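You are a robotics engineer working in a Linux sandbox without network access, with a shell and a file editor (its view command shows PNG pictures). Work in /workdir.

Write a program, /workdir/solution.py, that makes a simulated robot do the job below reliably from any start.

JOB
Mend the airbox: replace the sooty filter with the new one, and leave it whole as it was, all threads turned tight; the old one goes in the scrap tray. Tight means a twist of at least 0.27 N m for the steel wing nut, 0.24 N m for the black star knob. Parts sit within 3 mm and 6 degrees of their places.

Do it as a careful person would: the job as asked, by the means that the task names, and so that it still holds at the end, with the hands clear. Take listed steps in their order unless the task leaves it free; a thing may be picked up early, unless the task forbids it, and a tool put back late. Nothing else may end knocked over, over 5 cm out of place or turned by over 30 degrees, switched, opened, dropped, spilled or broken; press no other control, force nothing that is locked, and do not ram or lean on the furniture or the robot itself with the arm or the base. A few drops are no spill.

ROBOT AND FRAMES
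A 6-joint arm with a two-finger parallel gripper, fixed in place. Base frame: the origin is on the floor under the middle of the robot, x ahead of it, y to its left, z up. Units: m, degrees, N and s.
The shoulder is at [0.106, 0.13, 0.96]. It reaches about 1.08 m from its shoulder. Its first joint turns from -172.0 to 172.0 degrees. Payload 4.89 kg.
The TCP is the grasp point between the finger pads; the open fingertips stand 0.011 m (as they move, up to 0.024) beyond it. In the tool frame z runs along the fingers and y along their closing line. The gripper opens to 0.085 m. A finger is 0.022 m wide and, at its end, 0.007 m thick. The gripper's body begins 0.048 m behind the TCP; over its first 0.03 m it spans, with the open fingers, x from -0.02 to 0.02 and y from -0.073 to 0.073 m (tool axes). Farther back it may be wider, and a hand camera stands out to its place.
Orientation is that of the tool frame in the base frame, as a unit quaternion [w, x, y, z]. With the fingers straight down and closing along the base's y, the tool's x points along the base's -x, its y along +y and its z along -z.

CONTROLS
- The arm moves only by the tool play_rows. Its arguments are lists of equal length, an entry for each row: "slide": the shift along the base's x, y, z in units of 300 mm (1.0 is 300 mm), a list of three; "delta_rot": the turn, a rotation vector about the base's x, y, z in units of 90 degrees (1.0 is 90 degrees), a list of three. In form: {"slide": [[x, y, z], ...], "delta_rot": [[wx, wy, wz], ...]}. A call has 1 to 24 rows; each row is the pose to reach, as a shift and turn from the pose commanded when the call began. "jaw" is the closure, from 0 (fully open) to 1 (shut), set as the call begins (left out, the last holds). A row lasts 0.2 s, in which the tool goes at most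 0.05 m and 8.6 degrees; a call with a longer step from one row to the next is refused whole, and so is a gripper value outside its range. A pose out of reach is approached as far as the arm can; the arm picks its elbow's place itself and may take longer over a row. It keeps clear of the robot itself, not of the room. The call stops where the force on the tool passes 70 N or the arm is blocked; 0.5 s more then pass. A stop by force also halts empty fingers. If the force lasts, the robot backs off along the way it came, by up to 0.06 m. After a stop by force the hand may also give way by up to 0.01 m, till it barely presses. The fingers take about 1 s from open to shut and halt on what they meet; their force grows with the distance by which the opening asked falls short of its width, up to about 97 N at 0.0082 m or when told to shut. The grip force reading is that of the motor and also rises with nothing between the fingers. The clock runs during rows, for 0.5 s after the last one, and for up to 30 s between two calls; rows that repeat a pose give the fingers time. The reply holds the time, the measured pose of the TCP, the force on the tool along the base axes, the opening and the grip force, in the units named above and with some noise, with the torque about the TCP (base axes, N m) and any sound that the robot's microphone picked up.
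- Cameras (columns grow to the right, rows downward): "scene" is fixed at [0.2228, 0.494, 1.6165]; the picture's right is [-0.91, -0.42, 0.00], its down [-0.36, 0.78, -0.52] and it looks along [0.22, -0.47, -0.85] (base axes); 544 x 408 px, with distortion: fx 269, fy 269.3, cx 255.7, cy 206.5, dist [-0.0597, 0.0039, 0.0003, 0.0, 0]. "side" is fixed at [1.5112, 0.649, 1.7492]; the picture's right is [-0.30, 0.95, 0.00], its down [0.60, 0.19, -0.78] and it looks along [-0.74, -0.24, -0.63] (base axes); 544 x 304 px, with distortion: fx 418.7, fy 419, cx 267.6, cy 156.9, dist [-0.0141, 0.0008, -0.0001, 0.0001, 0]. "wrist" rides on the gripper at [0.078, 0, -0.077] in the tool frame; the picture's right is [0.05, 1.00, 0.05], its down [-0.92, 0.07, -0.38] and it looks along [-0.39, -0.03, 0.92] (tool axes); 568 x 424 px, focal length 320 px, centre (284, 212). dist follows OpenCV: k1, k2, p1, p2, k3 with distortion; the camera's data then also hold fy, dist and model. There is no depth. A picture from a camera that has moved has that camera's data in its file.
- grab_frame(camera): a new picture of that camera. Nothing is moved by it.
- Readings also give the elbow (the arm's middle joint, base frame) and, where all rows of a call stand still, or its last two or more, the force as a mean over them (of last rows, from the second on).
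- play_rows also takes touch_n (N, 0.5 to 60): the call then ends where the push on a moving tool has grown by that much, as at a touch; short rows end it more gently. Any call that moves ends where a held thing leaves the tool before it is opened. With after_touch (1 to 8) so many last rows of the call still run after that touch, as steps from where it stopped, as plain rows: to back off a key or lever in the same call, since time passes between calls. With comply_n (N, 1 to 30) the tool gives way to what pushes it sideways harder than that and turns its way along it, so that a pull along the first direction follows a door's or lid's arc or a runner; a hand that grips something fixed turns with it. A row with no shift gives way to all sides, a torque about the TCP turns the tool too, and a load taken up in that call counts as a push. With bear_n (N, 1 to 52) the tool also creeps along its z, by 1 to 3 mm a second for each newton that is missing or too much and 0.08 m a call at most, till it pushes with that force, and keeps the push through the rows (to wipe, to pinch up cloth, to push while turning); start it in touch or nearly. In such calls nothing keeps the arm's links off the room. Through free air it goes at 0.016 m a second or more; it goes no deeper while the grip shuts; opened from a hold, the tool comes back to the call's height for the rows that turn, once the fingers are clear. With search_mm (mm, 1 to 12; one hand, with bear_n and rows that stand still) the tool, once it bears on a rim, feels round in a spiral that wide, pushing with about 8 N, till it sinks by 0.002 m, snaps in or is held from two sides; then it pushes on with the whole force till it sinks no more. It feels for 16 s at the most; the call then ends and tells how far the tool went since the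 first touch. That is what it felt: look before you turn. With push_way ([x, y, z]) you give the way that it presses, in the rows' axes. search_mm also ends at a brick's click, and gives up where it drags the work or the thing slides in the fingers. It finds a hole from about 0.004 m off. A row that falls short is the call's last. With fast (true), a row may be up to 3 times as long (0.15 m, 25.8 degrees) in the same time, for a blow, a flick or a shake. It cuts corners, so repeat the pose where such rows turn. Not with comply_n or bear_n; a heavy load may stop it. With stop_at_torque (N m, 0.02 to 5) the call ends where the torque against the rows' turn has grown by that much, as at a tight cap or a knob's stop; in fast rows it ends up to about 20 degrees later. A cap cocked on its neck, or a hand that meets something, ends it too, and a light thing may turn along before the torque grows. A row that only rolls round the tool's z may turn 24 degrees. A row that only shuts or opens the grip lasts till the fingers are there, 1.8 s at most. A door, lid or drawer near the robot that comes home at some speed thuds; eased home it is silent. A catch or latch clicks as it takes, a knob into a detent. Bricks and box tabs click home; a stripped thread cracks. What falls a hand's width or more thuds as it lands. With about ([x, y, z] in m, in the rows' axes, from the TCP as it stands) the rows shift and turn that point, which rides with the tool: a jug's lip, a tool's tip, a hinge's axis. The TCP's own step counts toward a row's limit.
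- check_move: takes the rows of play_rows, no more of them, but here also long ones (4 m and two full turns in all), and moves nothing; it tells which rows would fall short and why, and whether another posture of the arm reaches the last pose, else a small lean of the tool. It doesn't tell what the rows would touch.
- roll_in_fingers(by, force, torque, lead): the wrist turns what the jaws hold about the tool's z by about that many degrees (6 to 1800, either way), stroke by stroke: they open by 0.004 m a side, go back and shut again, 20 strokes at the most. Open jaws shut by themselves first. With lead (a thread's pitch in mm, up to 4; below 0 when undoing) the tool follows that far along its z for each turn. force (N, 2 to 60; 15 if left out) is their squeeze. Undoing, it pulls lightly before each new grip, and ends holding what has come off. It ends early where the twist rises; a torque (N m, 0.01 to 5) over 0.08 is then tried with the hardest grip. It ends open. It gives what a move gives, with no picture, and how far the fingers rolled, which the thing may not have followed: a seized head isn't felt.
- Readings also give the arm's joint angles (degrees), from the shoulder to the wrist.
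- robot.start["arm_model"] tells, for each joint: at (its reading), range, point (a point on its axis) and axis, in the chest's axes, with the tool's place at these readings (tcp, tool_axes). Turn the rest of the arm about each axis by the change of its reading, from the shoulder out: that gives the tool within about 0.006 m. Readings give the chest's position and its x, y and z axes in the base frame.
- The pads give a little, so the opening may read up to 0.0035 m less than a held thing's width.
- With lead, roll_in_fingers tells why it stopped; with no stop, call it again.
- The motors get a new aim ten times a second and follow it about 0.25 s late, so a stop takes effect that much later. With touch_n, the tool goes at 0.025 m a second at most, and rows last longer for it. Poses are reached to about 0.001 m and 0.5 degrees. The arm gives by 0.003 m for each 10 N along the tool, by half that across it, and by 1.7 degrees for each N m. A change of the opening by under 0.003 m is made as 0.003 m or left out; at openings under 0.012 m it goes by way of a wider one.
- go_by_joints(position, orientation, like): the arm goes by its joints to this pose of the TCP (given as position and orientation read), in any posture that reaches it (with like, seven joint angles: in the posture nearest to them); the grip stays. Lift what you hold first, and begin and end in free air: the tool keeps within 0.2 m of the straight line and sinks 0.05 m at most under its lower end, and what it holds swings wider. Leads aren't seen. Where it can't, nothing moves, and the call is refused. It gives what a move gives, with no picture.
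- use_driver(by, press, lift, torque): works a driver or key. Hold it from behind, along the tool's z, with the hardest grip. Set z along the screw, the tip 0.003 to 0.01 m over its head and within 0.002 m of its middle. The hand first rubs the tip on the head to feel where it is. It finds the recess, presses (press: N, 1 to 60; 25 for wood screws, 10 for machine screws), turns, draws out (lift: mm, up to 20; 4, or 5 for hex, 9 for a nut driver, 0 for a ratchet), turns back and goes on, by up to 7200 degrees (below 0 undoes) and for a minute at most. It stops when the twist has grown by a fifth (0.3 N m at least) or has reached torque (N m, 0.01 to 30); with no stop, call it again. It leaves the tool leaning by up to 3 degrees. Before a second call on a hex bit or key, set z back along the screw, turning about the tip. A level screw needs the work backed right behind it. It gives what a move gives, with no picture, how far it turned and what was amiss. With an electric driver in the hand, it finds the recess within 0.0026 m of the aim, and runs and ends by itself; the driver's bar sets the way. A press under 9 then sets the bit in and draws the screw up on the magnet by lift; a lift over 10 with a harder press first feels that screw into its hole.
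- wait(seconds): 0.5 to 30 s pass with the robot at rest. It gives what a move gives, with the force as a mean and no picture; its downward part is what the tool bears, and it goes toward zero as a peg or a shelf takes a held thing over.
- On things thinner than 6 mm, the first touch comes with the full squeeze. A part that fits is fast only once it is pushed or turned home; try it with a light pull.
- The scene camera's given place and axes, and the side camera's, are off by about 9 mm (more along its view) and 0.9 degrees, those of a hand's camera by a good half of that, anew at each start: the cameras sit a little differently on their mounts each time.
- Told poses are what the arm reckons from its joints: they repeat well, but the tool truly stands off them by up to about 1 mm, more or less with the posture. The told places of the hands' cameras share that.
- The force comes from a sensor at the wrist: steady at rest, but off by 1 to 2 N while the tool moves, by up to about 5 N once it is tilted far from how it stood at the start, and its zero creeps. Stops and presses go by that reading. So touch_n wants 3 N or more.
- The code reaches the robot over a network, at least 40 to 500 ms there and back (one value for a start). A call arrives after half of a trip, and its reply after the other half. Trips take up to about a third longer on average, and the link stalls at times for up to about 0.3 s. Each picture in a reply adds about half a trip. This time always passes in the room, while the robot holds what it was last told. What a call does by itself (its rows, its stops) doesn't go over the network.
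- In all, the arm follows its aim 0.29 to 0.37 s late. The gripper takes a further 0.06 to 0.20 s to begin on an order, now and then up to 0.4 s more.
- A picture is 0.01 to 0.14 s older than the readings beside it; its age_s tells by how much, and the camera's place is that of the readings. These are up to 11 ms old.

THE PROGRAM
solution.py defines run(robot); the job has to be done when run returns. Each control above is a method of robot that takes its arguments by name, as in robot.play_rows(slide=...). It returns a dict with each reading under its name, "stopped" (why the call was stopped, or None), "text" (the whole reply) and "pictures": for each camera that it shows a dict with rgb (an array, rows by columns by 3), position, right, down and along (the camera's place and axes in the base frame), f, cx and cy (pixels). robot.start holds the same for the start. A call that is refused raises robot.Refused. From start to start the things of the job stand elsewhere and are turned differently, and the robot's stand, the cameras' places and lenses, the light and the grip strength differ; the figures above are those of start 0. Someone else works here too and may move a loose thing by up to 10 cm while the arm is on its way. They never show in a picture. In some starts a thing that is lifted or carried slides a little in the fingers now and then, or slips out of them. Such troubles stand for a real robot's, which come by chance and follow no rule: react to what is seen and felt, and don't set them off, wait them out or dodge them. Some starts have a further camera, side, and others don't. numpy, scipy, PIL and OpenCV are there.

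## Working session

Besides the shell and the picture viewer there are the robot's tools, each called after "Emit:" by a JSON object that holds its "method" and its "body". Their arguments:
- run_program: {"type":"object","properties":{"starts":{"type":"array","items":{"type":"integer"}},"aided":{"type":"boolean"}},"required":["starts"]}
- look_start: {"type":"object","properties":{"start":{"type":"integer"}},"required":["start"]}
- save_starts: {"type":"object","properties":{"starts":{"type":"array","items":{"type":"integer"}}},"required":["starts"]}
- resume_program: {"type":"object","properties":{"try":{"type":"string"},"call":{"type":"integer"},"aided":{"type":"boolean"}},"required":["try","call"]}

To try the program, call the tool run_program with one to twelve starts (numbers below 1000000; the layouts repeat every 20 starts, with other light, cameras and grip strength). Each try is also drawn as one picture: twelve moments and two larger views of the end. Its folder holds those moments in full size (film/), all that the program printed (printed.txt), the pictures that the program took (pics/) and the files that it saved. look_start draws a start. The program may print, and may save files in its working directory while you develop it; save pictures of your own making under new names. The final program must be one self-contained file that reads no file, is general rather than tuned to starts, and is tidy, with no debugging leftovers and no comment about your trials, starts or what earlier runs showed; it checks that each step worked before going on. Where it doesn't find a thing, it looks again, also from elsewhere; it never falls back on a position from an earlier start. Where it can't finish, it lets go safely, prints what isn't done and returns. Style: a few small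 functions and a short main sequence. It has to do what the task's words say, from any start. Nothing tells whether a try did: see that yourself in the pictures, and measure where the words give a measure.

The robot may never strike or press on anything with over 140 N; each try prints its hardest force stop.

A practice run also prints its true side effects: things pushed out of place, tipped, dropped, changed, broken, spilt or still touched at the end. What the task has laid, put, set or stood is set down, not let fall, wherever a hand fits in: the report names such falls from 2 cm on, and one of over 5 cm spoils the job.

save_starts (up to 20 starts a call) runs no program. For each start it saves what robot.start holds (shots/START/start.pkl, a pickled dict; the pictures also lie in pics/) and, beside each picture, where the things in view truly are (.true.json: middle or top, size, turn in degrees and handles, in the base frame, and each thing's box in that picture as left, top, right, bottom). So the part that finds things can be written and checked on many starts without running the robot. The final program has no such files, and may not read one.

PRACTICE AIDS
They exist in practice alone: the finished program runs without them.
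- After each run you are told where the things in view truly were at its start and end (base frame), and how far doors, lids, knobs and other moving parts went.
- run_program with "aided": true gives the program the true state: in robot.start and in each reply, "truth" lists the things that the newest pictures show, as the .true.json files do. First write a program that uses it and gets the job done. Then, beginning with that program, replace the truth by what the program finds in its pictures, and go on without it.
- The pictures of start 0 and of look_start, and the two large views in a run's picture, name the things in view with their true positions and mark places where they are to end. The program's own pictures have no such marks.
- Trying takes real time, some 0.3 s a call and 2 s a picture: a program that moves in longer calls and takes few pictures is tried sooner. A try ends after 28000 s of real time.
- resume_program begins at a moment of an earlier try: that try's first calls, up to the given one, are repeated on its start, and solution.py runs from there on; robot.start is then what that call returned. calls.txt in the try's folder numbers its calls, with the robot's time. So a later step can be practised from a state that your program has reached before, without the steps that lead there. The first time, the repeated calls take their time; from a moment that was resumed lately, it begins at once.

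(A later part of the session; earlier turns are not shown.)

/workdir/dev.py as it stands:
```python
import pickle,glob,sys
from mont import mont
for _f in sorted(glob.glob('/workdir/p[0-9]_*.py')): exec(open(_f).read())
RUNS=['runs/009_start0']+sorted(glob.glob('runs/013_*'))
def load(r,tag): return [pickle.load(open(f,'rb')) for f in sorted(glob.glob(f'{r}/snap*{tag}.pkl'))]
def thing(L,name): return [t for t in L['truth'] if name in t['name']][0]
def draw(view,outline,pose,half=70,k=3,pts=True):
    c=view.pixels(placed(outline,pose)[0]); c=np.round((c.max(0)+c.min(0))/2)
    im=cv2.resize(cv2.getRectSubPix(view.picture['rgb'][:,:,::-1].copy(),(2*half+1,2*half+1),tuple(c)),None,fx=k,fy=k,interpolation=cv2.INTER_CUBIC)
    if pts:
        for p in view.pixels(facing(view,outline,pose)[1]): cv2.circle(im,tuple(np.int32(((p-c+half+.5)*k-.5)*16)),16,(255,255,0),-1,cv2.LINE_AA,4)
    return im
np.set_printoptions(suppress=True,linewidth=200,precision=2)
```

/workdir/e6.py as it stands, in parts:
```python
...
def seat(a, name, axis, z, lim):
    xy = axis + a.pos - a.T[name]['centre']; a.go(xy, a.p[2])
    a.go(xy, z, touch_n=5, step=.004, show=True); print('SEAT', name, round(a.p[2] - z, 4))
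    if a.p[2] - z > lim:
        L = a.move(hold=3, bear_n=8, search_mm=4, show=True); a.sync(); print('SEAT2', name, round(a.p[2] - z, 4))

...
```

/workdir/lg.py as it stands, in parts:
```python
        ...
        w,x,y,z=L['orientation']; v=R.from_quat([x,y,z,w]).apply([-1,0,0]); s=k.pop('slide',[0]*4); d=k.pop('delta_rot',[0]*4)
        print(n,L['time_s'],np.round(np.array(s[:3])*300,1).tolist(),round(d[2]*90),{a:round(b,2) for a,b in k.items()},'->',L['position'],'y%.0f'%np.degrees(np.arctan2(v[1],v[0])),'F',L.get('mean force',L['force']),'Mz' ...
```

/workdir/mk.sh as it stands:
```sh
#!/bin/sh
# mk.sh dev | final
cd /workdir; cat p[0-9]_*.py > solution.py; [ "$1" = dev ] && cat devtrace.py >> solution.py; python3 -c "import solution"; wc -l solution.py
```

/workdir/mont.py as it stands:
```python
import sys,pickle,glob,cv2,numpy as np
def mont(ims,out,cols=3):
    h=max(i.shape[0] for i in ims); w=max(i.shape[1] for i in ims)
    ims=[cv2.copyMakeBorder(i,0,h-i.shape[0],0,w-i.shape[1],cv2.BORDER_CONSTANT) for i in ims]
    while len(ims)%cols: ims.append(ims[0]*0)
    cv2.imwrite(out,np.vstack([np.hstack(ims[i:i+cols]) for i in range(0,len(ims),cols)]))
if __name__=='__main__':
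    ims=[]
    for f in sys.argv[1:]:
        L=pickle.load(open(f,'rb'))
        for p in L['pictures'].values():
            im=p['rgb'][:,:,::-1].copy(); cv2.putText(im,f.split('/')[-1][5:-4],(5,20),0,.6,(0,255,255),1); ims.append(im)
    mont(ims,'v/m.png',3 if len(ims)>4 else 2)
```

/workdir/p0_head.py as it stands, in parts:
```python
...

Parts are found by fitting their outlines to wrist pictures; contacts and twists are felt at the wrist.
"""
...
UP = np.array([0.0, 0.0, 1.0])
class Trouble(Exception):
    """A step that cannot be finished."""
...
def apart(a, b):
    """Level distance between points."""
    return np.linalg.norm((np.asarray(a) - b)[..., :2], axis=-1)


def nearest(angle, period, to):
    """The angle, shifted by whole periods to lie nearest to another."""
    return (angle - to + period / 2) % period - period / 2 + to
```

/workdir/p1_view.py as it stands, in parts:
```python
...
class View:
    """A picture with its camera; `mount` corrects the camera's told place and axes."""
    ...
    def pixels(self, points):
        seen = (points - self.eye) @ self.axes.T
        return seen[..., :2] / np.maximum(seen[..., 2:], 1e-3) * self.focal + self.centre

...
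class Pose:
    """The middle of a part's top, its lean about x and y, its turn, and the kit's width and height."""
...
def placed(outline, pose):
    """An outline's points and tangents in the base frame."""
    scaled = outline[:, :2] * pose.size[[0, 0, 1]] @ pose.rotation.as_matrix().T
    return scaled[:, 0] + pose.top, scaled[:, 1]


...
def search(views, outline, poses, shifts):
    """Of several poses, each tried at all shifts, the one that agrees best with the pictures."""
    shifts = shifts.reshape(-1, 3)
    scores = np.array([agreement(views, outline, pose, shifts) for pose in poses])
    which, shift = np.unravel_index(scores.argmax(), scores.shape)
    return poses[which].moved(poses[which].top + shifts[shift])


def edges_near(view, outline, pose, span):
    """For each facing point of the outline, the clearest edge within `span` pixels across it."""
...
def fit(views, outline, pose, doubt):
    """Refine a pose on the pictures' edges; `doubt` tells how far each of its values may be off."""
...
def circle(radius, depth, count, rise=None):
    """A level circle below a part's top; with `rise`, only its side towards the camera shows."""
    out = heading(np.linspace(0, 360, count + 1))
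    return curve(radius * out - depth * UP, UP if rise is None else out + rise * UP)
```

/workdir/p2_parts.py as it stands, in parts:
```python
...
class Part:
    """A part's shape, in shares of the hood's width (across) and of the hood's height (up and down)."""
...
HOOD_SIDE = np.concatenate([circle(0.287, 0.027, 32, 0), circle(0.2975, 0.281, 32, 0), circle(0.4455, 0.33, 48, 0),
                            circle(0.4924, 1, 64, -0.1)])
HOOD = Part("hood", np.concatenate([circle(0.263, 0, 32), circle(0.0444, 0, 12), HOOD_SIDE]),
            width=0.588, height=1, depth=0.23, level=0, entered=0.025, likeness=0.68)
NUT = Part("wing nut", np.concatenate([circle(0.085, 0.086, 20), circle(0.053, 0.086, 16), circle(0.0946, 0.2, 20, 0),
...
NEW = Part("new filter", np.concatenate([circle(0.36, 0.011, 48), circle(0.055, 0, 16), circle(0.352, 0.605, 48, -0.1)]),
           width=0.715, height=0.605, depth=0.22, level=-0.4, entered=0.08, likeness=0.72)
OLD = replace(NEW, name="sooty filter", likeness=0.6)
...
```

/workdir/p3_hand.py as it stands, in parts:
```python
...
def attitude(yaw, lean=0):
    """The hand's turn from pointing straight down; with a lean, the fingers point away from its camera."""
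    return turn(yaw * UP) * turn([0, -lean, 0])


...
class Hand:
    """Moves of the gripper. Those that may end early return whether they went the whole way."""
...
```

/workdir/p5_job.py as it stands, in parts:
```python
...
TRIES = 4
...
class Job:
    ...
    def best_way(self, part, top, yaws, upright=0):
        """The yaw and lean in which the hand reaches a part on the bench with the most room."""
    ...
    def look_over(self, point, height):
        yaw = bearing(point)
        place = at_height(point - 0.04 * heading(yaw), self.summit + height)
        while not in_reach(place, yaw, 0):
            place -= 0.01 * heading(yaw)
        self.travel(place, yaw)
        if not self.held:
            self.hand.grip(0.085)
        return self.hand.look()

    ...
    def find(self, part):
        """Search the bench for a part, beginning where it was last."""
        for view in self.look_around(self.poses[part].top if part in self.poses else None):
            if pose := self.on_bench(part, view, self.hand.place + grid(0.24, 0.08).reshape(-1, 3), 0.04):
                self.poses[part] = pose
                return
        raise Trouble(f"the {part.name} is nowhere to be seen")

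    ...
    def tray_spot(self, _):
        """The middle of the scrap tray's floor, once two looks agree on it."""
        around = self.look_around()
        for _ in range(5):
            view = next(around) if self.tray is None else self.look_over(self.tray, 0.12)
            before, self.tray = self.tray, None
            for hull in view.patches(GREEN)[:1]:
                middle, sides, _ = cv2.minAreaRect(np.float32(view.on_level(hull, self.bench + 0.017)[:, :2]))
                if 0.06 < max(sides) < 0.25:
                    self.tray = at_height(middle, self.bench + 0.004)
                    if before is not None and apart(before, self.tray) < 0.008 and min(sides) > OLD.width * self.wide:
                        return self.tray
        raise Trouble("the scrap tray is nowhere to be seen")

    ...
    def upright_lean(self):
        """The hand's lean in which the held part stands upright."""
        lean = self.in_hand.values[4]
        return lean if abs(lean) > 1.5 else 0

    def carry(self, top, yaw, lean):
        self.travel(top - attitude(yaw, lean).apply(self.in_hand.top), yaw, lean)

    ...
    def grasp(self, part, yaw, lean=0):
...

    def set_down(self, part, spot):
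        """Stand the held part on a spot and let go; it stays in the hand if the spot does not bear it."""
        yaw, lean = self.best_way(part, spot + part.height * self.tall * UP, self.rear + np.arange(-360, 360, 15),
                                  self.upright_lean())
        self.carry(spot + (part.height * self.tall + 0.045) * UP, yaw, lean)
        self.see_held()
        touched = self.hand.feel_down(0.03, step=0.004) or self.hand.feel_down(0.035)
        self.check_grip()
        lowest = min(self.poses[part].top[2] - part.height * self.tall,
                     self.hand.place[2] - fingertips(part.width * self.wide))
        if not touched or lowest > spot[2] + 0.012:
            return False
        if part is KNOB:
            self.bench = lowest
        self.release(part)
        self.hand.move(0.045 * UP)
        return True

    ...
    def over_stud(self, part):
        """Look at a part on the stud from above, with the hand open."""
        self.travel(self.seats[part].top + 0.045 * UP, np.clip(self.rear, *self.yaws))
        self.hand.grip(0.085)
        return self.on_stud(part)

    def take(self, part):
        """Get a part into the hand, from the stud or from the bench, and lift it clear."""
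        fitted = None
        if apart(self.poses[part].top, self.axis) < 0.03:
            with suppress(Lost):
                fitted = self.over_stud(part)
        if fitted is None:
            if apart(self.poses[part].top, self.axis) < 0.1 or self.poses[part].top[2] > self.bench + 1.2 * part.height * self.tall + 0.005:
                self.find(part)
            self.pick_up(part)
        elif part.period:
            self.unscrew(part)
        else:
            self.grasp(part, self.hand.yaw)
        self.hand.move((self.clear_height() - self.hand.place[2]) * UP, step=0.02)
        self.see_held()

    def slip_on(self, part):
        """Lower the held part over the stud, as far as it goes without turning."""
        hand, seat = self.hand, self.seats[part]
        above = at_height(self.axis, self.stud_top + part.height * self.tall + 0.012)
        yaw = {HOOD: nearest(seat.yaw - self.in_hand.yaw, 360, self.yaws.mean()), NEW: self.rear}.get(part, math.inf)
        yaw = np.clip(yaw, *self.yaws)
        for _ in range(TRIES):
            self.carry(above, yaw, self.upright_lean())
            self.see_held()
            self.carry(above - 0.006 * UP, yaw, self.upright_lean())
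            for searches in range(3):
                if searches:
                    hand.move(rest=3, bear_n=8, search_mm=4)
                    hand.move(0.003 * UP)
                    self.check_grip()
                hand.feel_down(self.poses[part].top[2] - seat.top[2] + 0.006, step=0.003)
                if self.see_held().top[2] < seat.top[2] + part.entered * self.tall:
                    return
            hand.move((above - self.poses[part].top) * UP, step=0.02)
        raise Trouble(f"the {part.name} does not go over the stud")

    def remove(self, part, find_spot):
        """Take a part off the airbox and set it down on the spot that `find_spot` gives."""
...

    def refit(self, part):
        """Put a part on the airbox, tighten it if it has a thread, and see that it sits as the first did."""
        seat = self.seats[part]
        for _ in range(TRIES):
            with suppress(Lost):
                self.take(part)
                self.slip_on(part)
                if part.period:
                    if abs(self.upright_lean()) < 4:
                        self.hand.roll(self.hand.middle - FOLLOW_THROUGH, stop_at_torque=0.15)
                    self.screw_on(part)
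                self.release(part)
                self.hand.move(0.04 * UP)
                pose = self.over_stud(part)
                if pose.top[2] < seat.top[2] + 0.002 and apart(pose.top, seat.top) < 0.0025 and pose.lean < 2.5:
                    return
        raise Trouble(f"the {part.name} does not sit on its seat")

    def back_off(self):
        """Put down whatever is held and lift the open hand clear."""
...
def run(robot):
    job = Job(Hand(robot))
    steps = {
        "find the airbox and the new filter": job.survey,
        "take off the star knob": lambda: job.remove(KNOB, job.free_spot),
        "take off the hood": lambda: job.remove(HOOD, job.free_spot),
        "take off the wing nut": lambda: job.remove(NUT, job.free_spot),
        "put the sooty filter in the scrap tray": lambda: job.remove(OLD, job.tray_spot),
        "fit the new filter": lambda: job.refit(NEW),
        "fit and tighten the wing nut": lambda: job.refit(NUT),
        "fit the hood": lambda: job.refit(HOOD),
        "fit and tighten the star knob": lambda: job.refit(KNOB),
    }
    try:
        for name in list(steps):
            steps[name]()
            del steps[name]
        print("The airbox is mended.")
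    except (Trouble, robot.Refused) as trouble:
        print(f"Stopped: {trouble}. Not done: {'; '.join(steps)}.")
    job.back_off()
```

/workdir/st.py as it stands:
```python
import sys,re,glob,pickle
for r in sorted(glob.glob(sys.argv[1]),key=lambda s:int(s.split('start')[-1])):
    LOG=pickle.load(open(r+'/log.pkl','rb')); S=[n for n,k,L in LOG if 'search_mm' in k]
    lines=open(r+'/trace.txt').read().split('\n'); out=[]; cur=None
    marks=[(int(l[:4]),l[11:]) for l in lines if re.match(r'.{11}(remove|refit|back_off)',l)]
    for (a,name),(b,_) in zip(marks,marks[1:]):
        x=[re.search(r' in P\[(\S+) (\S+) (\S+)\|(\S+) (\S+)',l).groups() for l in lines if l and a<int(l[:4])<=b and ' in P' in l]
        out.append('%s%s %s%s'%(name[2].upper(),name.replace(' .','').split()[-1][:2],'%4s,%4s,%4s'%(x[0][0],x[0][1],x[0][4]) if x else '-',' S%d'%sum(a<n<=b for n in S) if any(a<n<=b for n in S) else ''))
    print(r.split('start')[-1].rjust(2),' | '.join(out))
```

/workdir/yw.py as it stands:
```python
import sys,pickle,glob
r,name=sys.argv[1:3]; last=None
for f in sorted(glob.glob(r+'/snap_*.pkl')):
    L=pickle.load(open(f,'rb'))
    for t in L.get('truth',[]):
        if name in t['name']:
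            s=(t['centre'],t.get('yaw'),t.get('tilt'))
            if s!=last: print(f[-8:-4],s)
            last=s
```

```bash
cd /workdir && cat > t12.py <<'E'
from dev import *
import re
ims=[]; rows=[]
circs=[(0.263,0,None),(0.0444,0,None),(0.287,0.027,0),(0.2975,0.281,0),(0.4455,0.33,0),(0.4924,1,-0.1)]
for r in sorted(glob.glob('runs/015*')):
    T=open(r+'/trace.txt').read(); LOG=pickle.load(open(r+'/log.pkl','rb'))
    W,H=map(float,re.search(r'size (\S+) (\S+)',T).groups())
    top=np.array(re.search(r'measure_hood  -> \(P\[(\S+) (\S+) (\S+)\|',T).groups(),float)/1000
    sub=T[T.index('remove hood'):]
    g=int(re.search(r'\n *(\d+) +\d+ +grasp hood',sub).group(1)); n=int(re.search(r'\n *(\d+) +\d+ +see_held',sub).group(1))
    m=int(re.search(r'\n *(\d+) +\d+ +on_stud',sub).group(1))
    pg=np.array([L for k,_,L in LOG if k==g][0]['position'])
    for nn in (m,n):
        L=pickle.load(open(r+'/snap_%04d.pkl'%nn,'rb')); v=View(L['pictures']['wrist'],L['mount'])
        pose=Pose(np.r_[top+(np.array(L['state']['position'])-pg)*(nn==n),0,0,0,W,H])
        res=[]
        for rad,d,rise in circs:
            o=circle(rad,d,96,rise); sh,e,nr=edges_near(v,o,pose,4)
            P=placed(sh,pose)[0]; out=pose.rotation.apply(sh[:,0]*[1,1,0]); out/=np.linalg.norm(out,axis=1,keepdims=True)
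            dp=(v.pixels(P+.001*out)-v.pixels(P)); w=np.linalg.norm(nr,axis=1); ok=w>.5
            res.append(np.median((((e-v.pixels(P))*nr).sum(1)/((dp*nr).sum(1)+1e-9))[ok]) if ok.any() else np.nan)
        f=fit([v],HOOD.outline,pose,[.002,.002,.002,3,3,0,0,0]); h=Hand(type('R',(),{'start':L['state']}))
        d=h.rotation.inv().apply(f.top-pose.top)*1000
        rows.append(np.r_[res,d])
        if nn==n and len(ims)<3: ims.append(draw(v,HOOD.outline,f,half=130,k=2))
rows=np.array(rows); print(rows[1::2]); print(np.nanmean(rows[0::2],0),np.nanmean(rows[1::2],0))
mont(ims,'v/m.png',3)
E
python3 t12.py
```

```text
[[-0.31 -0.15 -0.27 -0.39 -0.3   0.    0.69  0.32 -1.03]
 [-0.29 -0.15 -0.11 -0.42 -0.35 -0.08  0.8  -0.32 -1.35]
 [-0.25 -0.38  0.21 -0.04 -0.15  0.16  1.   -0.32 -2.08]
 [ 0.28  0.    0.4   0.14  0.    0.1   0.96 -0.15 -2.65]
 [-0.37 -0.38  0.18  0.   -0.08  0.11  0.99 -0.5  -2.05]
 [-0.11 -0.16 -0.13 -0.35 -0.71 -0.53  1.67 -1.13 -2.09]
 [-0.5  -0.22 -0.14 -0.38 -0.36 -0.19  0.87 -0.34 -1.31]
 [-0.23 -0.2  -0.03 -0.36 -0.43 -0.18  1.18 -0.74 -1.75]
 [-0.28 -0.12 -0.26 -0.47 -0.46 -0.22  0.81  0.1  -1.27]
 [-0.24 -0.52  0.22  0.08 -0.08  0.21  1.29 -0.02 -2.83]
 [-0.35 -0.26  0.16  0.09  0.08  0.31  0.5  -0.03 -1.52]
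 [-0.23 -0.11 -0.18 -0.15 -0.14  0.1   0.41 -0.04 -0.57]]
[-0.08  0.07 -0.01 -0.1  -0.03  0.13  0.25 -0.06 -0.8 ] [-0.24 -0.22  0.   -0.19 -0.25 -0.02  0.93 -0.26 -1.71]
```

View /workdir/v/m.png

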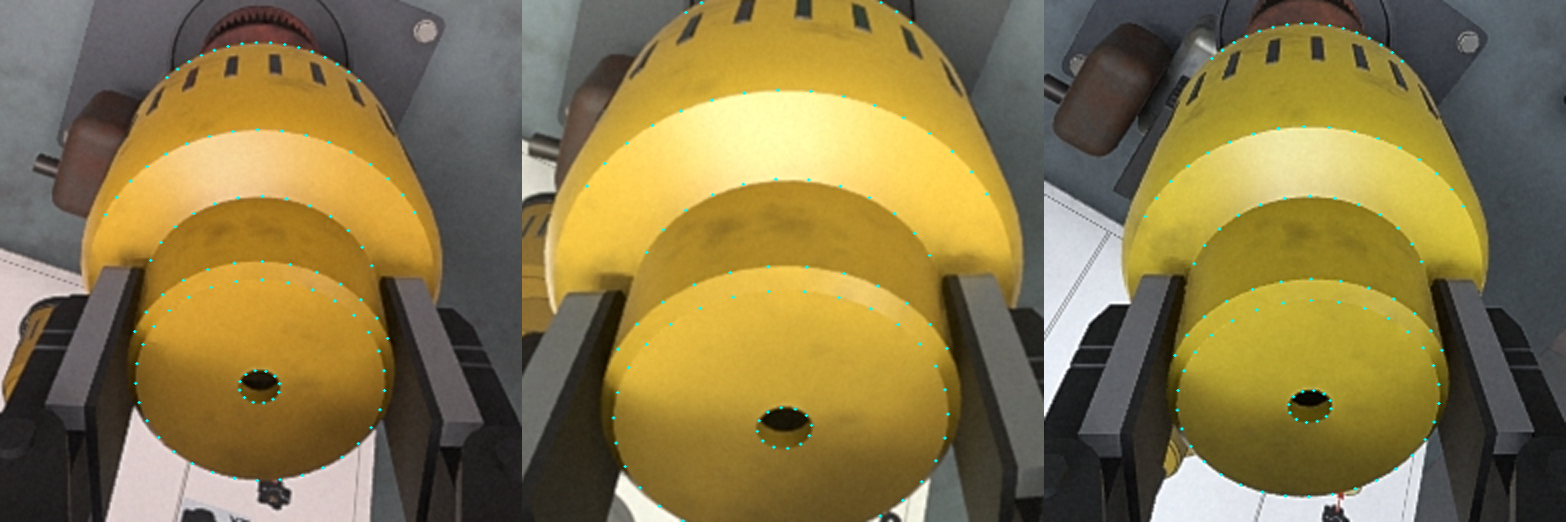

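```bash
cd /workdir && cat > t13.py <<'E'
from dev import *
import re
from multiprocessing import Pool
D=[]
for r in sorted(glob.glob('runs/015*'))+['runs/014_start3']:
    T=open(r+'/trace.txt').read(); LOG=pickle.load(open(r+'/log.pkl','rb'))
    W,H=map(float,re.search(r'size (\S+) (\S+)',T).groups())
    top=np.array(re.search(r'measure_hood  -> \(P\[(\S+) (\S+) (\S+)\|',T).groups(),float)/1000
    sub=T[T.index('remove hood'):]
    g=int(re.search(r'\n *(\d+) +\d+ +grasp hood',sub).group(1)); n=int(re.search(r'\n *(\d+) +\d+ +see_held',sub).group(1))
    m=int(re.search(r'\n *(\d+) +\d+ +on_stud',sub).group(1))
    pg=np.array([L for k,_,L in LOG if k==g][0]['position'])
    for nn in (m,n):
        L=pickle.load(open(r+'/snap_%04d.pkl'%nn,'rb')); v=View(L['pictures']['wrist'],L['mount'])
        D.append((v,Pose(np.r_[top+(np.array(L['state']['position'])-pg)*(nn==n),0,0,0,W,H]),Hand(type('R',(),{'start':L['state']})).rotation))
def ev(o):
    rows=[]
    for v,p,R in D:
        f=fit([v],o,p,[.002,.002,.002,3,3,0,0,0]); rows.append(np.r_[R.inv().apply(f.top-p.top)*1000,R.inv().apply([*f.values[3:5],0])[1]])
    rows=np.array(rows); return rows[0::2].mean(0),rows[0::2].std(0),rows[1::2].mean(0),rows[1::2].std(0)
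def mk(t=.263,a=.287,b=.2975,c=.4455,d=.4924,n=12): return np.concatenate([circle(t,0,32),circle(.0444,0,n),circle(a,.027,32,0),circle(b,.281,32,0),circle(c,.33,48,0),circle(d,1,64,-.1)])
V={'now':mk(),'t260':mk(t=.26),'t258':mk(t=.258),'t260 b296':mk(t=.26,b=.296),'t260 b296 d494':mk(t=.26,b=.296,d=.494),'t260 b296 c444 d493':mk(t=.26,b=.296,c=.444,d=.493),'x.993':mk()*[.993,.993,1],'t260 h24':mk(t=.26,n=24)}
with Pool(4) as p:
    for k,r in zip(V,p.map(ev,V.values())): print(k.ljust(22),*r)
E
python3 t13.py; nproc
```

```text
now                    [ 0.26 -0.08 -0.74  0.15] [0.32 0.11 0.6  0.1 ] [ 0.9  -0.22 -1.66  0.42] [0.34 0.39 0.63 0.11]
t260                   [ 0.03 -0.09 -0.24  0.02] [0.29 0.12 0.58 0.11] [ 0.7  -0.22 -1.35  0.3 ] [0.33 0.38 0.64 0.12]
t258                   [-0.09 -0.09  0.12 -0.04] [0.28 0.13 0.61 0.11] [ 0.62 -0.23 -1.19  0.26] [0.33 0.38 0.63 0.12]
t260 b296              [-0.01 -0.09 -0.22  0.01] [0.29 0.13 0.6  0.1 ] [ 0.65 -0.23 -1.32  0.28] [0.33 0.38 0.64 0.12]
t260 b296 d494         [-0.03 -0.08 -0.22 -0.09] [0.28 0.13 0.57 0.1 ] [ 0.66 -0.23 -1.33  0.2 ] [0.33 0.39 0.64 0.12]
t260 b296 c444 d493    [-0.14 -0.09 -0.02 -0.07] [0.28 0.12 0.59 0.1 ] [ 0.56 -0.23 -1.24  0.22] [0.33 0.38 0.64 0.12]
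x.993                  [-0.25 -0.09  0.06  0.08] [0.3  0.13 0.61 0.1 ] [ 0.42 -0.23 -1.17  0.35] [0.32 0.38 0.63 0.11]
t260 h24               [ 0.07 -0.08 -0.41  0.03] [0.29 0.13 0.6  0.1 ] [ 0.72 -0.23 -1.4   0.3 ] [0.34 0.38 0.63 0.13]
2
```

```bash
cd /workdir && cat > mv.py <<'E'
import sys,pickle,glob,numpy as np
for r in sorted(glob.glob(sys.argv[1]),key=lambda s:int(s.split('start')[-1])):
    last={}
    for f in sorted(glob.glob(r+'/snap_*.pkl')):
        L=pickle.load(open(f,'rb')); p=np.array(L['state']['position']); held=L['state']['finger_force']>4
        for t in L.get('truth',[]):
            c=np.array(t.get('centre',t.get('top'))); inh=held and np.linalg.norm((c-p)[:2])<.02
            if t['name'] in last:
                c0,inh0,f0,p0=last[t['name']]
                if not inh and not inh0 and np.linalg.norm((c-c0)[:2])>.004: print(r[5:],t['name'],f0,f[-8:-4],np.round(c-c0,3),'hand dist %.2f -> %.2f'%(np.linalg.norm(p0-c0),np.linalg.norm(p-c0)))
            last[t['name']]=(c,inh,f[-8:-4],p)
E
python3 mv.py 'runs/01[45]*'; cat > sl.py <<'E'
import sys,re,glob
for r in sorted(glob.glob(sys.argv[1]),key=lambda s:int(s.split('start')[-1])):
    z=[];out=[]
    for l in open(r+'/trace.txt'):
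        if re.match(r'.{11}(remove|refit|back_off|scrap)',l):
            if z and max(z)-min(z)>1.8: out.append((name,z))
            z=[];name=l[11:].strip()
        m=re.search(r' in P\[(\S+) (\S+) (\S+)\|',l)
        if m: z.append(float(m.group(3)))
    print(r[5:],out)
E
python3 sl.py 'runs/01[45]*'
```

```text
015_start8 yellow airbox hood 0434 0439 [-0.016 -0.09   0.   ] hand dist 0.19 -> 0.08
015_start10 steel wing nut 0275 0280 [ 0.028 -0.064  0.   ] hand dist 0.25 -> 0.05
014_start1 []
015_start1 []
014_start3 []
015_start4 []
015_start5 []
015_start6 [('remove wing nut .', [-10.3, -12.5]), ('refit wing nut', [-10.6, -12.3, -12.7])]
015_start7 [('refit hood', [-2.8, -2.5, -2.9, 0.2, -1.9, -1.9, -1.9, -1.6])]
015_start8 []
015_start9 []
015_start10 []
015_start11 []
015_start12 []
015_start14 []
015_start15 []
```

```bash
cd /workdir && cp p5_job.py v/p5_015.py && python3 - <<'E'
import re
def sub(f,a,b):
    s=open(f).read(); assert s.count(a)==1,(f,a,s.count(a)); open(f,'w').write(s.replace(a,b))
sub('p2_parts.py','''HOOD = Part("hood", np.concatenate([circle(0.263, 0, 32), circle(0.0444, 0, 12), HOOD_SIDE]),''',
 '''HOOD = Part("hood", np.concatenate([circle(0.258, 0, 32), circle(0.044, 0, 12), HOOD_SIDE * [0.997, 0.997, 1]]),''')
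sub('p2_parts.py','entered=0.025','entered=0.02')
f='p5_job.py'
sub(f,'self.bench + 0.017','self.bench + 0.024')
sub(f,'''    def set_down(self, part, spot):
        """Stand the held part on a spot and let go; it stays in the hand if the spot does not bear it."""
        yaw, lean = self.best_way(part, spot + part.height * self.tall * UP, self.rear + np.arange(-360, 360, 15),
                                  self.upright_lean())
        self.carry(spot + (part.height * self.tall + 0.045) * UP, yaw, lean)
''','''    def way_down(self, part, spot):
        top = spot + part.height * self.tall * UP
        return self.best_way(part, top, self.rear + np.arange(-360, 360, 15), self.upright_lean())

    def set_down(self, part, spot):
        """Stand the held part on a spot and let go; it stays in the hand if the spot does not bear it."""
        yaw, lean = self.way_down(part, spot)
        rise = attitude(yaw, lean - self.upright_lean()).apply(part.height * self.tall * UP)
        self.carry(spot + rise + 0.045 * UP, yaw, lean)
''')
sub(f,'''        lean = self.in_hand.values[4]
''','''        lean = self.in_hand.values[4] if self.held else 0
''')
sub(f,'''    def take(self, part):
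        """Get a part into the hand, from the stud or from the bench, and lift it clear."""
        fitted = None
        if apart(self.poses[part].top, self.axis) < 0.03:
            with suppress(Lost):
                fitted = self.over_stud(part)
        if fitted is None:
            if apart(self.poses[part].top, self.axis) < 0.1 or self.poses[part].top[2] > self.bench + 1.2 * part.height * self.tall + 0.005:
                self.find(part)
''','''    def take(self, part, lean=0):
        """Get a part into the hand, from the stud or from the bench, and lift it clear."""
        last, fitted = self.poses[part].top, None
        if apart(last, self.axis) < 0.03:
            with suppress(Lost):
                fitted = self.over_stud(part)
        if fitted is None:
            if last[2] > self.bench + part.height * self.tall + 0.012:
                self.find(part)
''')
sub(f,'self.grasp(part, self.hand.yaw)','self.grasp(part, self.hand.yaw, lean)')
sub(f,'''        yaw = {HOOD: nearest(seat.yaw - self.in_hand.yaw, 360, self.yaws.mean()), NEW: self.rear}.get(part, math.inf)
        yaw = np.clip(yaw, *self.yaws)
''','''        yaw = self.yaws[1] if part.period else np.clip(self.rear, *self.yaws)
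        if part is HOOD:
            yaw = np.clip(nearest(seat.yaw - self.in_hand.yaw, 360, self.yaws.mean()), *self.yaws + [-30, 30])
''')
sub(f,'''                if not self.held:
                    self.take(part)
''','''                if not self.held:
                    self.take(part, self.way_down(part, spot)[1])
''')
sub(f,'''    def refit(self, part):''','''    def scrap(self):
        """Stand the sooty filter in the tray, and see that the tray is round it."""
        for _ in range(TRIES):
            self.remove(OLD, self.tray_spot)
            if apart(self.tray_spot(OLD), self.poses[OLD].top) < 0.04:
                return
        raise Trouble("the sooty filter does not get into the tray")

    def refit(self, part):''')
sub(f,'lambda: job.remove(OLD, job.tray_spot)','job.scrap')
sub(f,'''    job.back_off()''','''    with suppress(Trouble, robot.Refused):
        job.back_off()''')
E
./mk.sh dev
```

```text
953 solution.py
```

Emit:
{"method": "run_program", "body": {"starts": [21,26,31,32,36,37,20,22,33,38,39,27]}}

```text
start 21: the program ran to its end; ended at 1110 s after 506 calls; force stops 0; side effects: none; picture: runs/016_start21/film.png
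truly, at the start (base frame, m): new filter middle [0.71, 0.496, 0.749], turned -71.0 degrees; yellow airbox hood middle [0.555, 0.469, 0.825], turned 43.0 degrees; black star knob middle [0.555, 0.469, 0.876], turned 40.0 degrees; scrap top [0.671, 0.67, 0.729], turned 37.0 degrees
truly, at the end (base frame, m): new filter middle [0.555, 0.469, 0.809], turned -74.0 degrees; yellow airbox hood middle [0.555, 0.468, 0.825], turned 43.0 degrees; black star knob middle [0.555, 0.469, 0.874], turned 172.0 degrees; sooty filter middle [0.671, 0.672, 0.754], turned -32.0 degrees; scrap top [0.671, 0.67, 0.729], turned 37.0 degrees; airbox leaflet middle [0.424, 0.698, 0.844], turned 42.0 degrees; scrap tray middle [0.671, 0.67, 0.74], turned 37.0 degrees
truly, parts that move: door lever turns from 0 (shut) to 40 (open) degrees: -0 at the start, -0 to -0 on the way, -0 at the end
The airbox is mended.

start 26: the program ran to its end; ended at 1198 s after 557 calls; force stops 0; side effects: none; picture: runs/016_start26/film.png
truly, at the start (base frame, m): new filter middle [0.625, 0.75, 0.628], turned -50.0 degrees; yellow airbox hood middle [0.405, 0.653, 0.698], turned 51.0 degrees; black star knob middle [0.405, 0.653, 0.745], turned 51.0 degrees; scrap top [0.468, 0.826, 0.608], turned 53.0 degrees; door lever middle [-0.182, 0.568, 0.899], turned to -0.0 degrees (shut 0.0, open 40.0); door middle [-0.355, 0.356, 0.88], turned to 0.0 degrees (shut 0.0, open 100.0)
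truly, at the end (base frame, m): new filter middle [0.406, 0.652, 0.683], turned 36.0 degrees; yellow airbox hood middle [0.405, 0.653, 0.698], turned 52.0 degrees; black star knob middle [0.405, 0.653, 0.745], turned -42.0 degrees; sooty filter middle [0.465, 0.826, 0.632], turned 6.0 degrees; scrap top [0.468, 0.827, 0.608], turned 53.0 degrees; airbox leaflet middle [0.237, 0.834, 0.723], turned 50.0 degrees; scrap tray middle [0.468, 0.827, 0.618], turned 53.0 degrees
truly, parts that move: door lever turns from 0 (shut) to 40 (open) degrees: -0 at the start, -0 to -0 on the way, -0 at the end; door turns from 0 (shut) to 100 (open) degrees: 0 at the start, 0 to 0 on the way, 0 at the end
The airbox is mended.

start 31: the program ran to its end; ended at 1020 s after 525 calls; force stops 0; side effects: none; picture: runs/016_start31/film.png
truly, at the start (base frame, m): new filter middle [0.531, 0.619, 0.806], turned 31.0 degrees; yellow airbox hood middle [0.352, 0.618, 0.889], turned 51.0 degrees; black star knob middle [0.352, 0.618, 0.944], turned 51.0 degrees; scrap top [0.46, 0.826, 0.783], turned 35.0 degrees; door lever middle [-0.389, 0.482, 1.049], turned to -0.0 degrees (shut 0.0, open 40.0)
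truly, at the end (base frame, m): new filter middle [0.352, 0.618, 0.87], turned 26.0 degrees; yellow airbox hood middle [0.353, 0.618, 0.889], turned 51.0 degrees; black star knob middle [0.352, 0.618, 0.944], turned -111.0 degrees; sooty filter middle [0.459, 0.828, 0.811], turned -23.0 degrees; scrap top [0.46, 0.826, 0.783], turned 35.0 degrees; airbox leaflet middle [0.115, 0.783, 0.923], turned 47.0 degrees; scrap tray middle [0.46, 0.826, 0.794], turned 35.0 degrees
truly, parts that move: door lever turns from 0 (shut) to 40 (open) degrees: -0 at the start, -0 to -0 on the way, -0 at the end
The airbox is mended.

start 32: the program ran to its end; ended at 937 s after 500 calls; force stops 0; side effects: none; picture: runs/016_start32/film.png
truly, at the start (base frame, m): new filter middle [0.771, 0.579, 0.721], turned 13.0 degrees; yellow airbox hood middle [0.488, 0.529, 0.797], turned 45.0 degrees; black star knob middle [0.488, 0.529, 0.847], turned 45.0 degrees; scrap top [0.656, 0.698, 0.7], turned 71.0 degrees
truly, at the end (base frame, m): new filter middle [0.489, 0.529, 0.781], turned 113.0 degrees; yellow airbox hood middle [0.488, 0.53, 0.797], turned 45.0 degrees; black star knob middle [0.488, 0.529, 0.847], turned -54.0 degrees; sooty filter middle [0.655, 0.7, 0.725], turned -45.0 degrees; scrap top [0.656, 0.698, 0.7], turned 71.0 degrees; airbox leaflet middle [0.283, 0.694, 0.832], turned 44.0 degrees; scrap tray middle [0.656, 0.698, 0.711], turned 71.0 degrees
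The airbox is mended.

start 36: the program ran to its end; ended at 971 s after 565 calls; force stops 0; side effects: none; picture: runs/016_start36/film.png
truly, at the start (base frame, m): new filter middle [0.565, 0.428, 0.744], turned -104.0 degrees; yellow airbox hood middle [0.44, 0.493, 0.82], turned 46.0 degrees; black star knob middle [0.44, 0.493, 0.869], turned -41.0 degrees; scrap top [0.573, 0.698, 0.723], turned 50.0 degrees; airbox leaflet middle [0.276, 0.703, 0.855], turned 45.0 degrees
truly, at the end (base frame, m): new filter middle [0.44, 0.493, 0.805], turned -56.0 degrees; yellow airbox hood middle [0.44, 0.493, 0.82], turned 44.0 degrees; black star knob middle [0.44, 0.493, 0.869], turned 82.0 degrees; sooty filter middle [0.574, 0.701, 0.747], turned 42.0 degrees; scrap top [0.573, 0.698, 0.723], turned 50.0 degrees; airbox leaflet middle [0.276, 0.703, 0.855], turned 45.0 degrees; scrap tray middle [0.573, 0.698, 0.733], turned 50.0 degrees
The airbox is mended.

start 37: the program ran to its end; ended at 1038 s after 555 calls; force stops 0; side effects: none; picture: runs/016_start37/film.png
truly, at the start (base frame, m): new filter middle [0.557, 0.405, 0.674], turned 142.0 degrees; yellow airbox hood middle [0.379, 0.454, 0.748], turned 52.0 degrees; black star knob middle [0.379, 0.454, 0.798], turned 52.0 degrees; scrap top [0.503, 0.576, 0.652], turned 22.0 degrees
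truly, at the end (base frame, m): new filter middle [0.379, 0.455, 0.731], turned 142.0 degrees; yellow airbox hood middle [0.379, 0.455, 0.748], turned 52.0 degrees; black star knob middle [0.379, 0.454, 0.798], turned -94.0 degrees; sooty filter middle [0.502, 0.576, 0.677], turned 51.0 degrees; scrap top [0.503, 0.576, 0.652], turned 22.0 degrees; scrap tray middle [0.503, 0.576, 0.661], turned 22.0 degrees; airbox leaflet middle [0.158, 0.61, 0.762], turned 46.0 degrees
The airbox is mended.

start 20: the program ran to its end; ended at 1070 s after 599 calls; force stops 0; side effects: none; picture: runs/016_start20/film.png
truly, at the start (base frame, m): new filter middle [0.642, 0.434, 0.806], turned -89.0 degrees; yellow airbox hood middle [0.478, 0.456, 0.884], turned 47.0 degrees; black star knob middle [0.478, 0.456, 0.934], turned 96.0 degrees; scrap top [0.693, 0.608, 0.786], turned -112.0 degrees; airbox leaflet middle [0.267, 0.589, 0.919], turned 46.0 degrees
truly, at the end (base frame, m): new filter middle [0.477, 0.456, 0.868], turned -85.0 degrees; yellow airbox hood middle [0.478, 0.456, 0.884], turned 47.0 degrees; black star knob middle [0.478, 0.456, 0.933], turned 46.0 degrees; sooty filter middle [0.693, 0.61, 0.81], turned -28.0 degrees; scrap top [0.693, 0.608, 0.786], turned -112.0 degrees; airbox leaflet middle [0.267, 0.589, 0.919], turned 46.0 degrees; scrap tray middle [0.693, 0.608, 0.797], turned -112.0 degrees
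The airbox is mended.

start 22: the program ran to its end; ended at 802 s after 459 calls; force stops 0; side effects: af cover on the floor; picture: runs/016_start22/film.png
truly, at the start (base frame, m): new filter middle [0.508, 0.409, 0.638], turned -139.0 degrees; yellow airbox hood middle [0.397, 0.473, 0.707], turned 39.0 degrees; black star knob middle [0.397, 0.473, 0.752], turned -93.0 degrees; scrap top [0.527, 0.619, 0.62], turned 34.0 degrees; door lever middle [-0.192, 0.494, 0.901], turned to -0.0 degrees (shut 0.0, open 40.0); airbox leaflet middle [0.251, 0.651, 0.733], turned 40.0 degrees
truly, at the end (base frame, m): new filter middle [0.398, 0.472, 0.693], turned -139.0 degrees; yellow airbox hood middle [0.338, 0.14, 0.033], turned 128.0 degrees; steel wing nut middle [0.397, 0.473, 0.721], turned 171.0 degrees; black star knob middle [0.281, 0.349, 0.624], turned 162.0 degrees; sooty filter middle [0.527, 0.62, 0.642], turned 39.0 degrees; scrap top [0.528, 0.619, 0.62], turned 34.0 degrees; airbox leaflet middle [0.251, 0.651, 0.733], turned 40.0 degrees
truly, parts that move: door lever turns from 0 (shut) to 40 (open) degrees: -0 at the start, -0 to -0 on the way, -0 at the end
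Stopped: the hood is nowhere to be seen. Not done: fit the hood; fit and tighten the star knob.

start 33: the program ran to its end; ended at 843 s after 500 calls; force stops 0; side effects: none; picture: runs/016_start33/film.png
truly, at the start (base frame, m): new filter middle [0.691, 0.521, 0.742], turned -148.0 degrees; yellow airbox hood middle [0.506, 0.441, 0.811], turned 40.0 degrees; black star knob middle [0.506, 0.441, 0.857], turned -126.0 degrees; scrap top [0.624, 0.625, 0.723], turned 71.0 degrees
truly, at the end (base frame, m): new filter middle [0.506, 0.441, 0.797], turned -141.0 degrees; yellow airbox hood middle [0.506, 0.441, 0.811], turned 41.0 degrees; black star knob middle [0.506, 0.441, 0.856], turned -155.0 degrees; sooty filter middle [0.624, 0.625, 0.745], turned 40.0 degrees; scrap top [0.624, 0.625, 0.723], turned 71.0 degrees; airbox leaflet middle [0.309, 0.591, 0.837], turned 44.0 degrees; scrap tray middle [0.624, 0.625, 0.733], turned 71.0 degrees
The airbox is mended.

start 38: the program ran to its end; ended at 1136 s after 533 calls; force stops 0; side effects: none; picture: runs/016_start38/film.png
truly, at the start (base frame, m): new filter middle [0.577, 0.451, 0.756], turned -22.0 degrees; yellow airbox hood middle [0.433, 0.416, 0.839], turned 39.0 degrees; black star knob middle [0.433, 0.416, 0.896], turned 115.0 degrees; scrap top [0.581, 0.622, 0.732], turned 28.0 degrees; airbox leaflet middle [0.246, 0.666, 0.856], turned 36.0 degrees
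truly, at the end (base frame, m): new filter middle [0.434, 0.416, 0.82], turned 170.0 degrees; yellow airbox hood middle [0.434, 0.416, 0.839], turned 43.0 degrees; black star knob middle [0.433, 0.416, 0.895], turned -156.0 degrees; sooty filter middle [0.582, 0.624, 0.761], turned 39.0 degrees; scrap top [0.581, 0.622, 0.732], turned 28.0 degrees; airbox leaflet middle [0.246, 0.666, 0.856], turned 36.0 degrees; scrap tray middle [0.581, 0.622, 0.744], turned 28.0 degrees
The airbox is mended.

start 39: the program ran to its end; ended at 998 s after 564 calls; force stops 0; side effects: none; picture: runs/016_start39/film.png
truly, at the start (base frame, m): new filter middle [0.607, 0.504, 0.86], turned -174.0 degrees; yellow airbox hood middle [0.413, 0.446, 0.952], turned 40.0 degrees; black star knob middle [0.413, 0.446, 1.013], turned 142.0 degrees; scrap top [0.541, 0.398, 0.834], turned 147.0 degrees
truly, at the end (base frame, m): new filter middle [0.413, 0.446, 0.932], turned -120.0 degrees; yellow airbox hood middle [0.413, 0.446, 0.952], turned 38.0 degrees; black star knob middle [0.413, 0.446, 1.012], turned 109.0 degrees; sooty filter middle [0.544, 0.403, 0.864], turned 41.0 degrees; scrap top [0.541, 0.398, 0.834], turned 147.0 degrees; scrap tray middle [0.541, 0.398, 0.846], turned 147.0 degrees; airbox leaflet middle [0.194, 0.622, 0.99], turned 45.0 degrees
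The airbox is mended.

start 27: the program ran to its end; ended at 1044 s after 572 calls; force stops 0; side effects: none; picture: runs/016_start27/film.png
truly, at the start (base frame, m): new filter middle [0.591, 0.204, 0.716], turned 15.0 degrees; yellow airbox hood middle [0.478, 0.318, 0.794], turned 38.0 degrees; black star knob middle [0.478, 0.318, 0.846], turned -19.0 degrees; scrap top [0.639, 0.452, 0.694], turned 26.0 degrees; airbox leaflet middle [0.371, 0.523, 0.817], turned 43.0 degrees; scrap tray middle [0.639, 0.452, 0.705], turned 26.0 degrees
truly, at the end (base frame, m): new filter middle [0.478, 0.318, 0.778], turned 41.0 degrees; yellow airbox hood middle [0.479, 0.318, 0.794], turned 39.0 degrees; black star knob middle [0.478, 0.318, 0.845], turned 37.0 degrees; sooty filter middle [0.639, 0.453, 0.72], turned 38.0 degrees; scrap top [0.639, 0.452, 0.694], turned 27.0 degrees; airbox leaflet middle [0.371, 0.523, 0.817], turned 43.0 degrees; scrap tray middle [0.639, 0.452, 0.705], turned 27.0 degrees; gold friction plate middle [0.804, 0.407, 0.695], turned 5.0 degrees
The airbox is mended.
```

```bash
cd /workdir; T=runs/016_start22/trace.txt; grep -E 'free_spot|survey ->' $T | cut -c1-200; grep -A10 'remove hood' $T | cut -c1-170; grep -A22 'refit hood' $T | cut -c1-170; python3 st.py 'runs/016*'; python3 sl.py 'runs/016*' | grep -v '\[\]'
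```

```text
  27    45 survey -> None a=0.94 size 0.0769 0.0733 rear 150 bench 0.6174 mount [-0.0026, 0.0077, -0.0064, -0.0056, -0.0135, 0.0025]
  30    50  free_spot star knob -> [0.282, 0.3502, 0.6174]
 100   177  free_spot hood -> [0.406, 0.3242, 0.6154]
 122   212  free_spot wing nut -> [0.322, 0.2422, 0.6154]
  96   172 remove hood .
 100   177  free_spot hood -> [0.406, 0.3242, 0.6154]
 100   177  best_way hood [0.406, 0.3242, 0.6888] .. 0 -> (149.6,0)
 104   183  on_stud hood -> P[398.5 472.1 744.6|-0.3 0.3 y0] a=0.83
 107   190  grasp hood 149.6 0 -> None
 109   192  see_held  -> P[397.3 471.9 855.8|-0.4 -0.1 y-0] a=0.83 in P[0.7 -0.0 -6.2|0.2 0.2 y-150] F39
 109   192  set_down hood [0.406, 0.3242, 0.6154]
 109   192   best_way hood [0.406, 0.3242, 0.6888] .. 0 -> (149.6,0)
 112   196   see_held  -> P[406.6 324.4 733.7|0.1 0.2 y-0] a=0.83 in P[0.5 -0.3 -5.9|0.3 -0.0 y-150] F39
 116   204  set_down -> True a=0.83
 118   206  on_bench hood . . 0.025 -> P[406.8 324.2 690.0|0.0 0.0 y-0] a=0.89
 429   752 refit hood
 429   752  pick_up hood
 429   752   best_way hood [0.4068, 0.3242, 0.69] .. -> (149.5,0)
 434   759   on_bench hood . . 0.02 -> P[406.7 324.1 689.8|0.0 0.0 y-0] a=0.88
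 437   766   grasp hood 149.5 0 -> None
 438   766  STOP stopped in row 7: the held thing left the tool; the commanded pose is now the measured one
 439   768   SOUND heard: thud
 439   769  see_held !! Lost('the hood is not in the fingers') 0.00
 439   769  find hood
 442   774   on_bench hood . .. 0.04 -> None a=0.30
 445   780   on_bench hood . .. 0.04 -> None a=0.43
 448   784   on_bench hood . .. 0.04 -> None a=0.39
 451   788   on_bench hood . .. 0.04 -> None a=0.38
 454   794   on_bench hood . .. 0.04 -> None a=0.49
 457   799   on_bench hood . .. 0.04 -> None a=0.34
 457   799  find !! Trouble('the hood is nowhere to be seen') 0.34
 457   799 refit !! Trouble('the hood is nowhere to be seen') 0.34
 457   799 back_off 
20 Mkn  0.7, 0.1,-0.2 | Mho  0.9,-0.2, 0.2 | Mnu -0.2, 0.4, 0.5 | Mfi  0.8, 0.1, 9.9 | Ffi  0.8, 0.2,-0.3 | Fnu  1.0,-0.2, 0.5 | Fho  0.6, 0.2, 0.2 | Fkn  1.1,-0.2,-0.7
21 Mkn  0.2,-0.0,-0.3 | Mho  0.0,-0.0, 0.2 | Mnu -0.4,-0.3, 0.5 | Mfi -0.9,-0.1, 9.7 | Ffi -0.0, 0.0,-0.0 | Fnu -0.5,-0.1, 0.6 | Fho  0.5,-0.1, 0.1 | Fkn  0.4, 0.1,-0.1
22 Mkn  0.3,-0.1, 0.0 | Mho  0.7,-0.0, 0.2 | Mnu -0.6,-0.1, 0.2 | Mfi  1.3,-0.4,-1.2 | Ffi -0.3,-0.5, 0.2 | Fnu  1.8, 0.1, 0.6 | Fho - | F0. -
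26 Mkn  0.9,-0.1,-0.4 | Mho  0.6,-0.0,-0.0 | Mnu -0.0,-0.1, 0.3 | Mfi -0.2,-0.2,10.0 | Ffi -0.4, 0.1, 9.8 S1 | Fnu -0.2,-0.5, 0.5 | Fho -0.6,-0.3, 0.3 | Fkn  0.3,-0.0,-0.4
27 Mkn  1.0,-0.2, 0.2 | Mho  0.6, 0.1, 0.1 | Mnu  1.1,-0.3, 0.3 | Mfi  0.5,-0.4, 0.4 | Ffi  0.2,-0.1, 0.1 | Fnu  0.2, 0.1,-0.2 | Fho  0.6,-0.1, 0.1 | Fkn  0.6,-0.2,-0.2
31 Mkn  1.1, 0.1,-0.0 | Mho  1.4, 0.1, 0.4 | Mnu  0.6, 0.0, 1.3 | Mfi -1.1,-0.1,19.6 | Ffi -0.5, 0.2,-0.1 | Fnu -0.6, 0.1, 0.5 | Fho  0.3,-0.2, 0.3 | Fkn -0.0,-0.1,-0.2
32 Mkn -0.0,-0.4, 0.1 | Mho  0.9,-0.2, 0.1 | Mnu  0.5, 0.1, 0.2 | Mfi  0.9, 0.0,10.1 | Ffi  0.3, 0.1, 9.9 | Fnu  0.4,-0.4, 0.9 | Fho -0.3,-0.3, 0.1 S1 | Fkn  0.5,-0.3,-0.4
33 Mkn  1.1,-0.3,-0.4 | Mho  0.5,-0.2,-0.4 | Mnu  0.1, 0.1,-1.6 | Mfi -0.3,-0.1,-0.5 | Ffi  1.2, 0.2,-0.5 | Fnu  0.2, 0.1,-0.6 | Fho  0.7, 0.1,-0.4 | Fkn  0.4, 0.3,-0.9
36 Mkn  1.3, 0.4,-0.7 | Mho  0.5, 0.3, 0.5 | Mnu -0.3,-0.1, 0.1 | Mfi  0.7, 0.2, 0.1 | Ffi -0.2,-0.1,-0.3 | Fnu  0.9, 0.3, 0.3 | Fho  1.0, 0.5, 0.0 | Fkn  0.3, 0.1,-0.6
37 Mkn  1.8,-0.2,-0.2 | Mho  1.3, 0.0, 0.8 | Mnu  1.1,-0.4, 0.1 | Mfi  1.3,-0.0, 0.2 | Ffi  1.0,-0.1,-0.0 S1 | Fnu  0.0,-0.1,-0.5 | Fho  1.0,-0.3, 0.7 S1 | Fkn  0.2,-0.4,-0.5
38 Mkn  0.7,-0.1,-0.2 | Mho  0.9,-0.2,-0.0 | Mnu  0.2, 0.0,-0.1 | Mfi  0.4,-0.1,-0.0 | Ffi  0.3, 0.0, 0.2 | Fnu  0.7, 0.0,-0.0 | Fho  0.6,-0.1, 0.1 | Fkn  0.7,-0.3,-0.9
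39 Mkn  0.2, 0.3, 0.0 | Mho  0.2,-0.2, 0.4 | Mnu  0.2,-0.0, 0.3 | Mfi  0.5,-0.1, 0.1 | Ffi -0.5,-0.0, 0.2 | Fnu  1.9, 0.1, 0.6 | Fho  0.6,-0.0, 0.0 | Fkn  0.6,-0.3, 0.1
016_start20 [('refit star knob', [-3.9, 0.1, -0.2])]
016_start21 [('remove hood .', [-4.1, -6.7])]
016_start38 [('remove star knob .', [-6.8, -4.8])]
```

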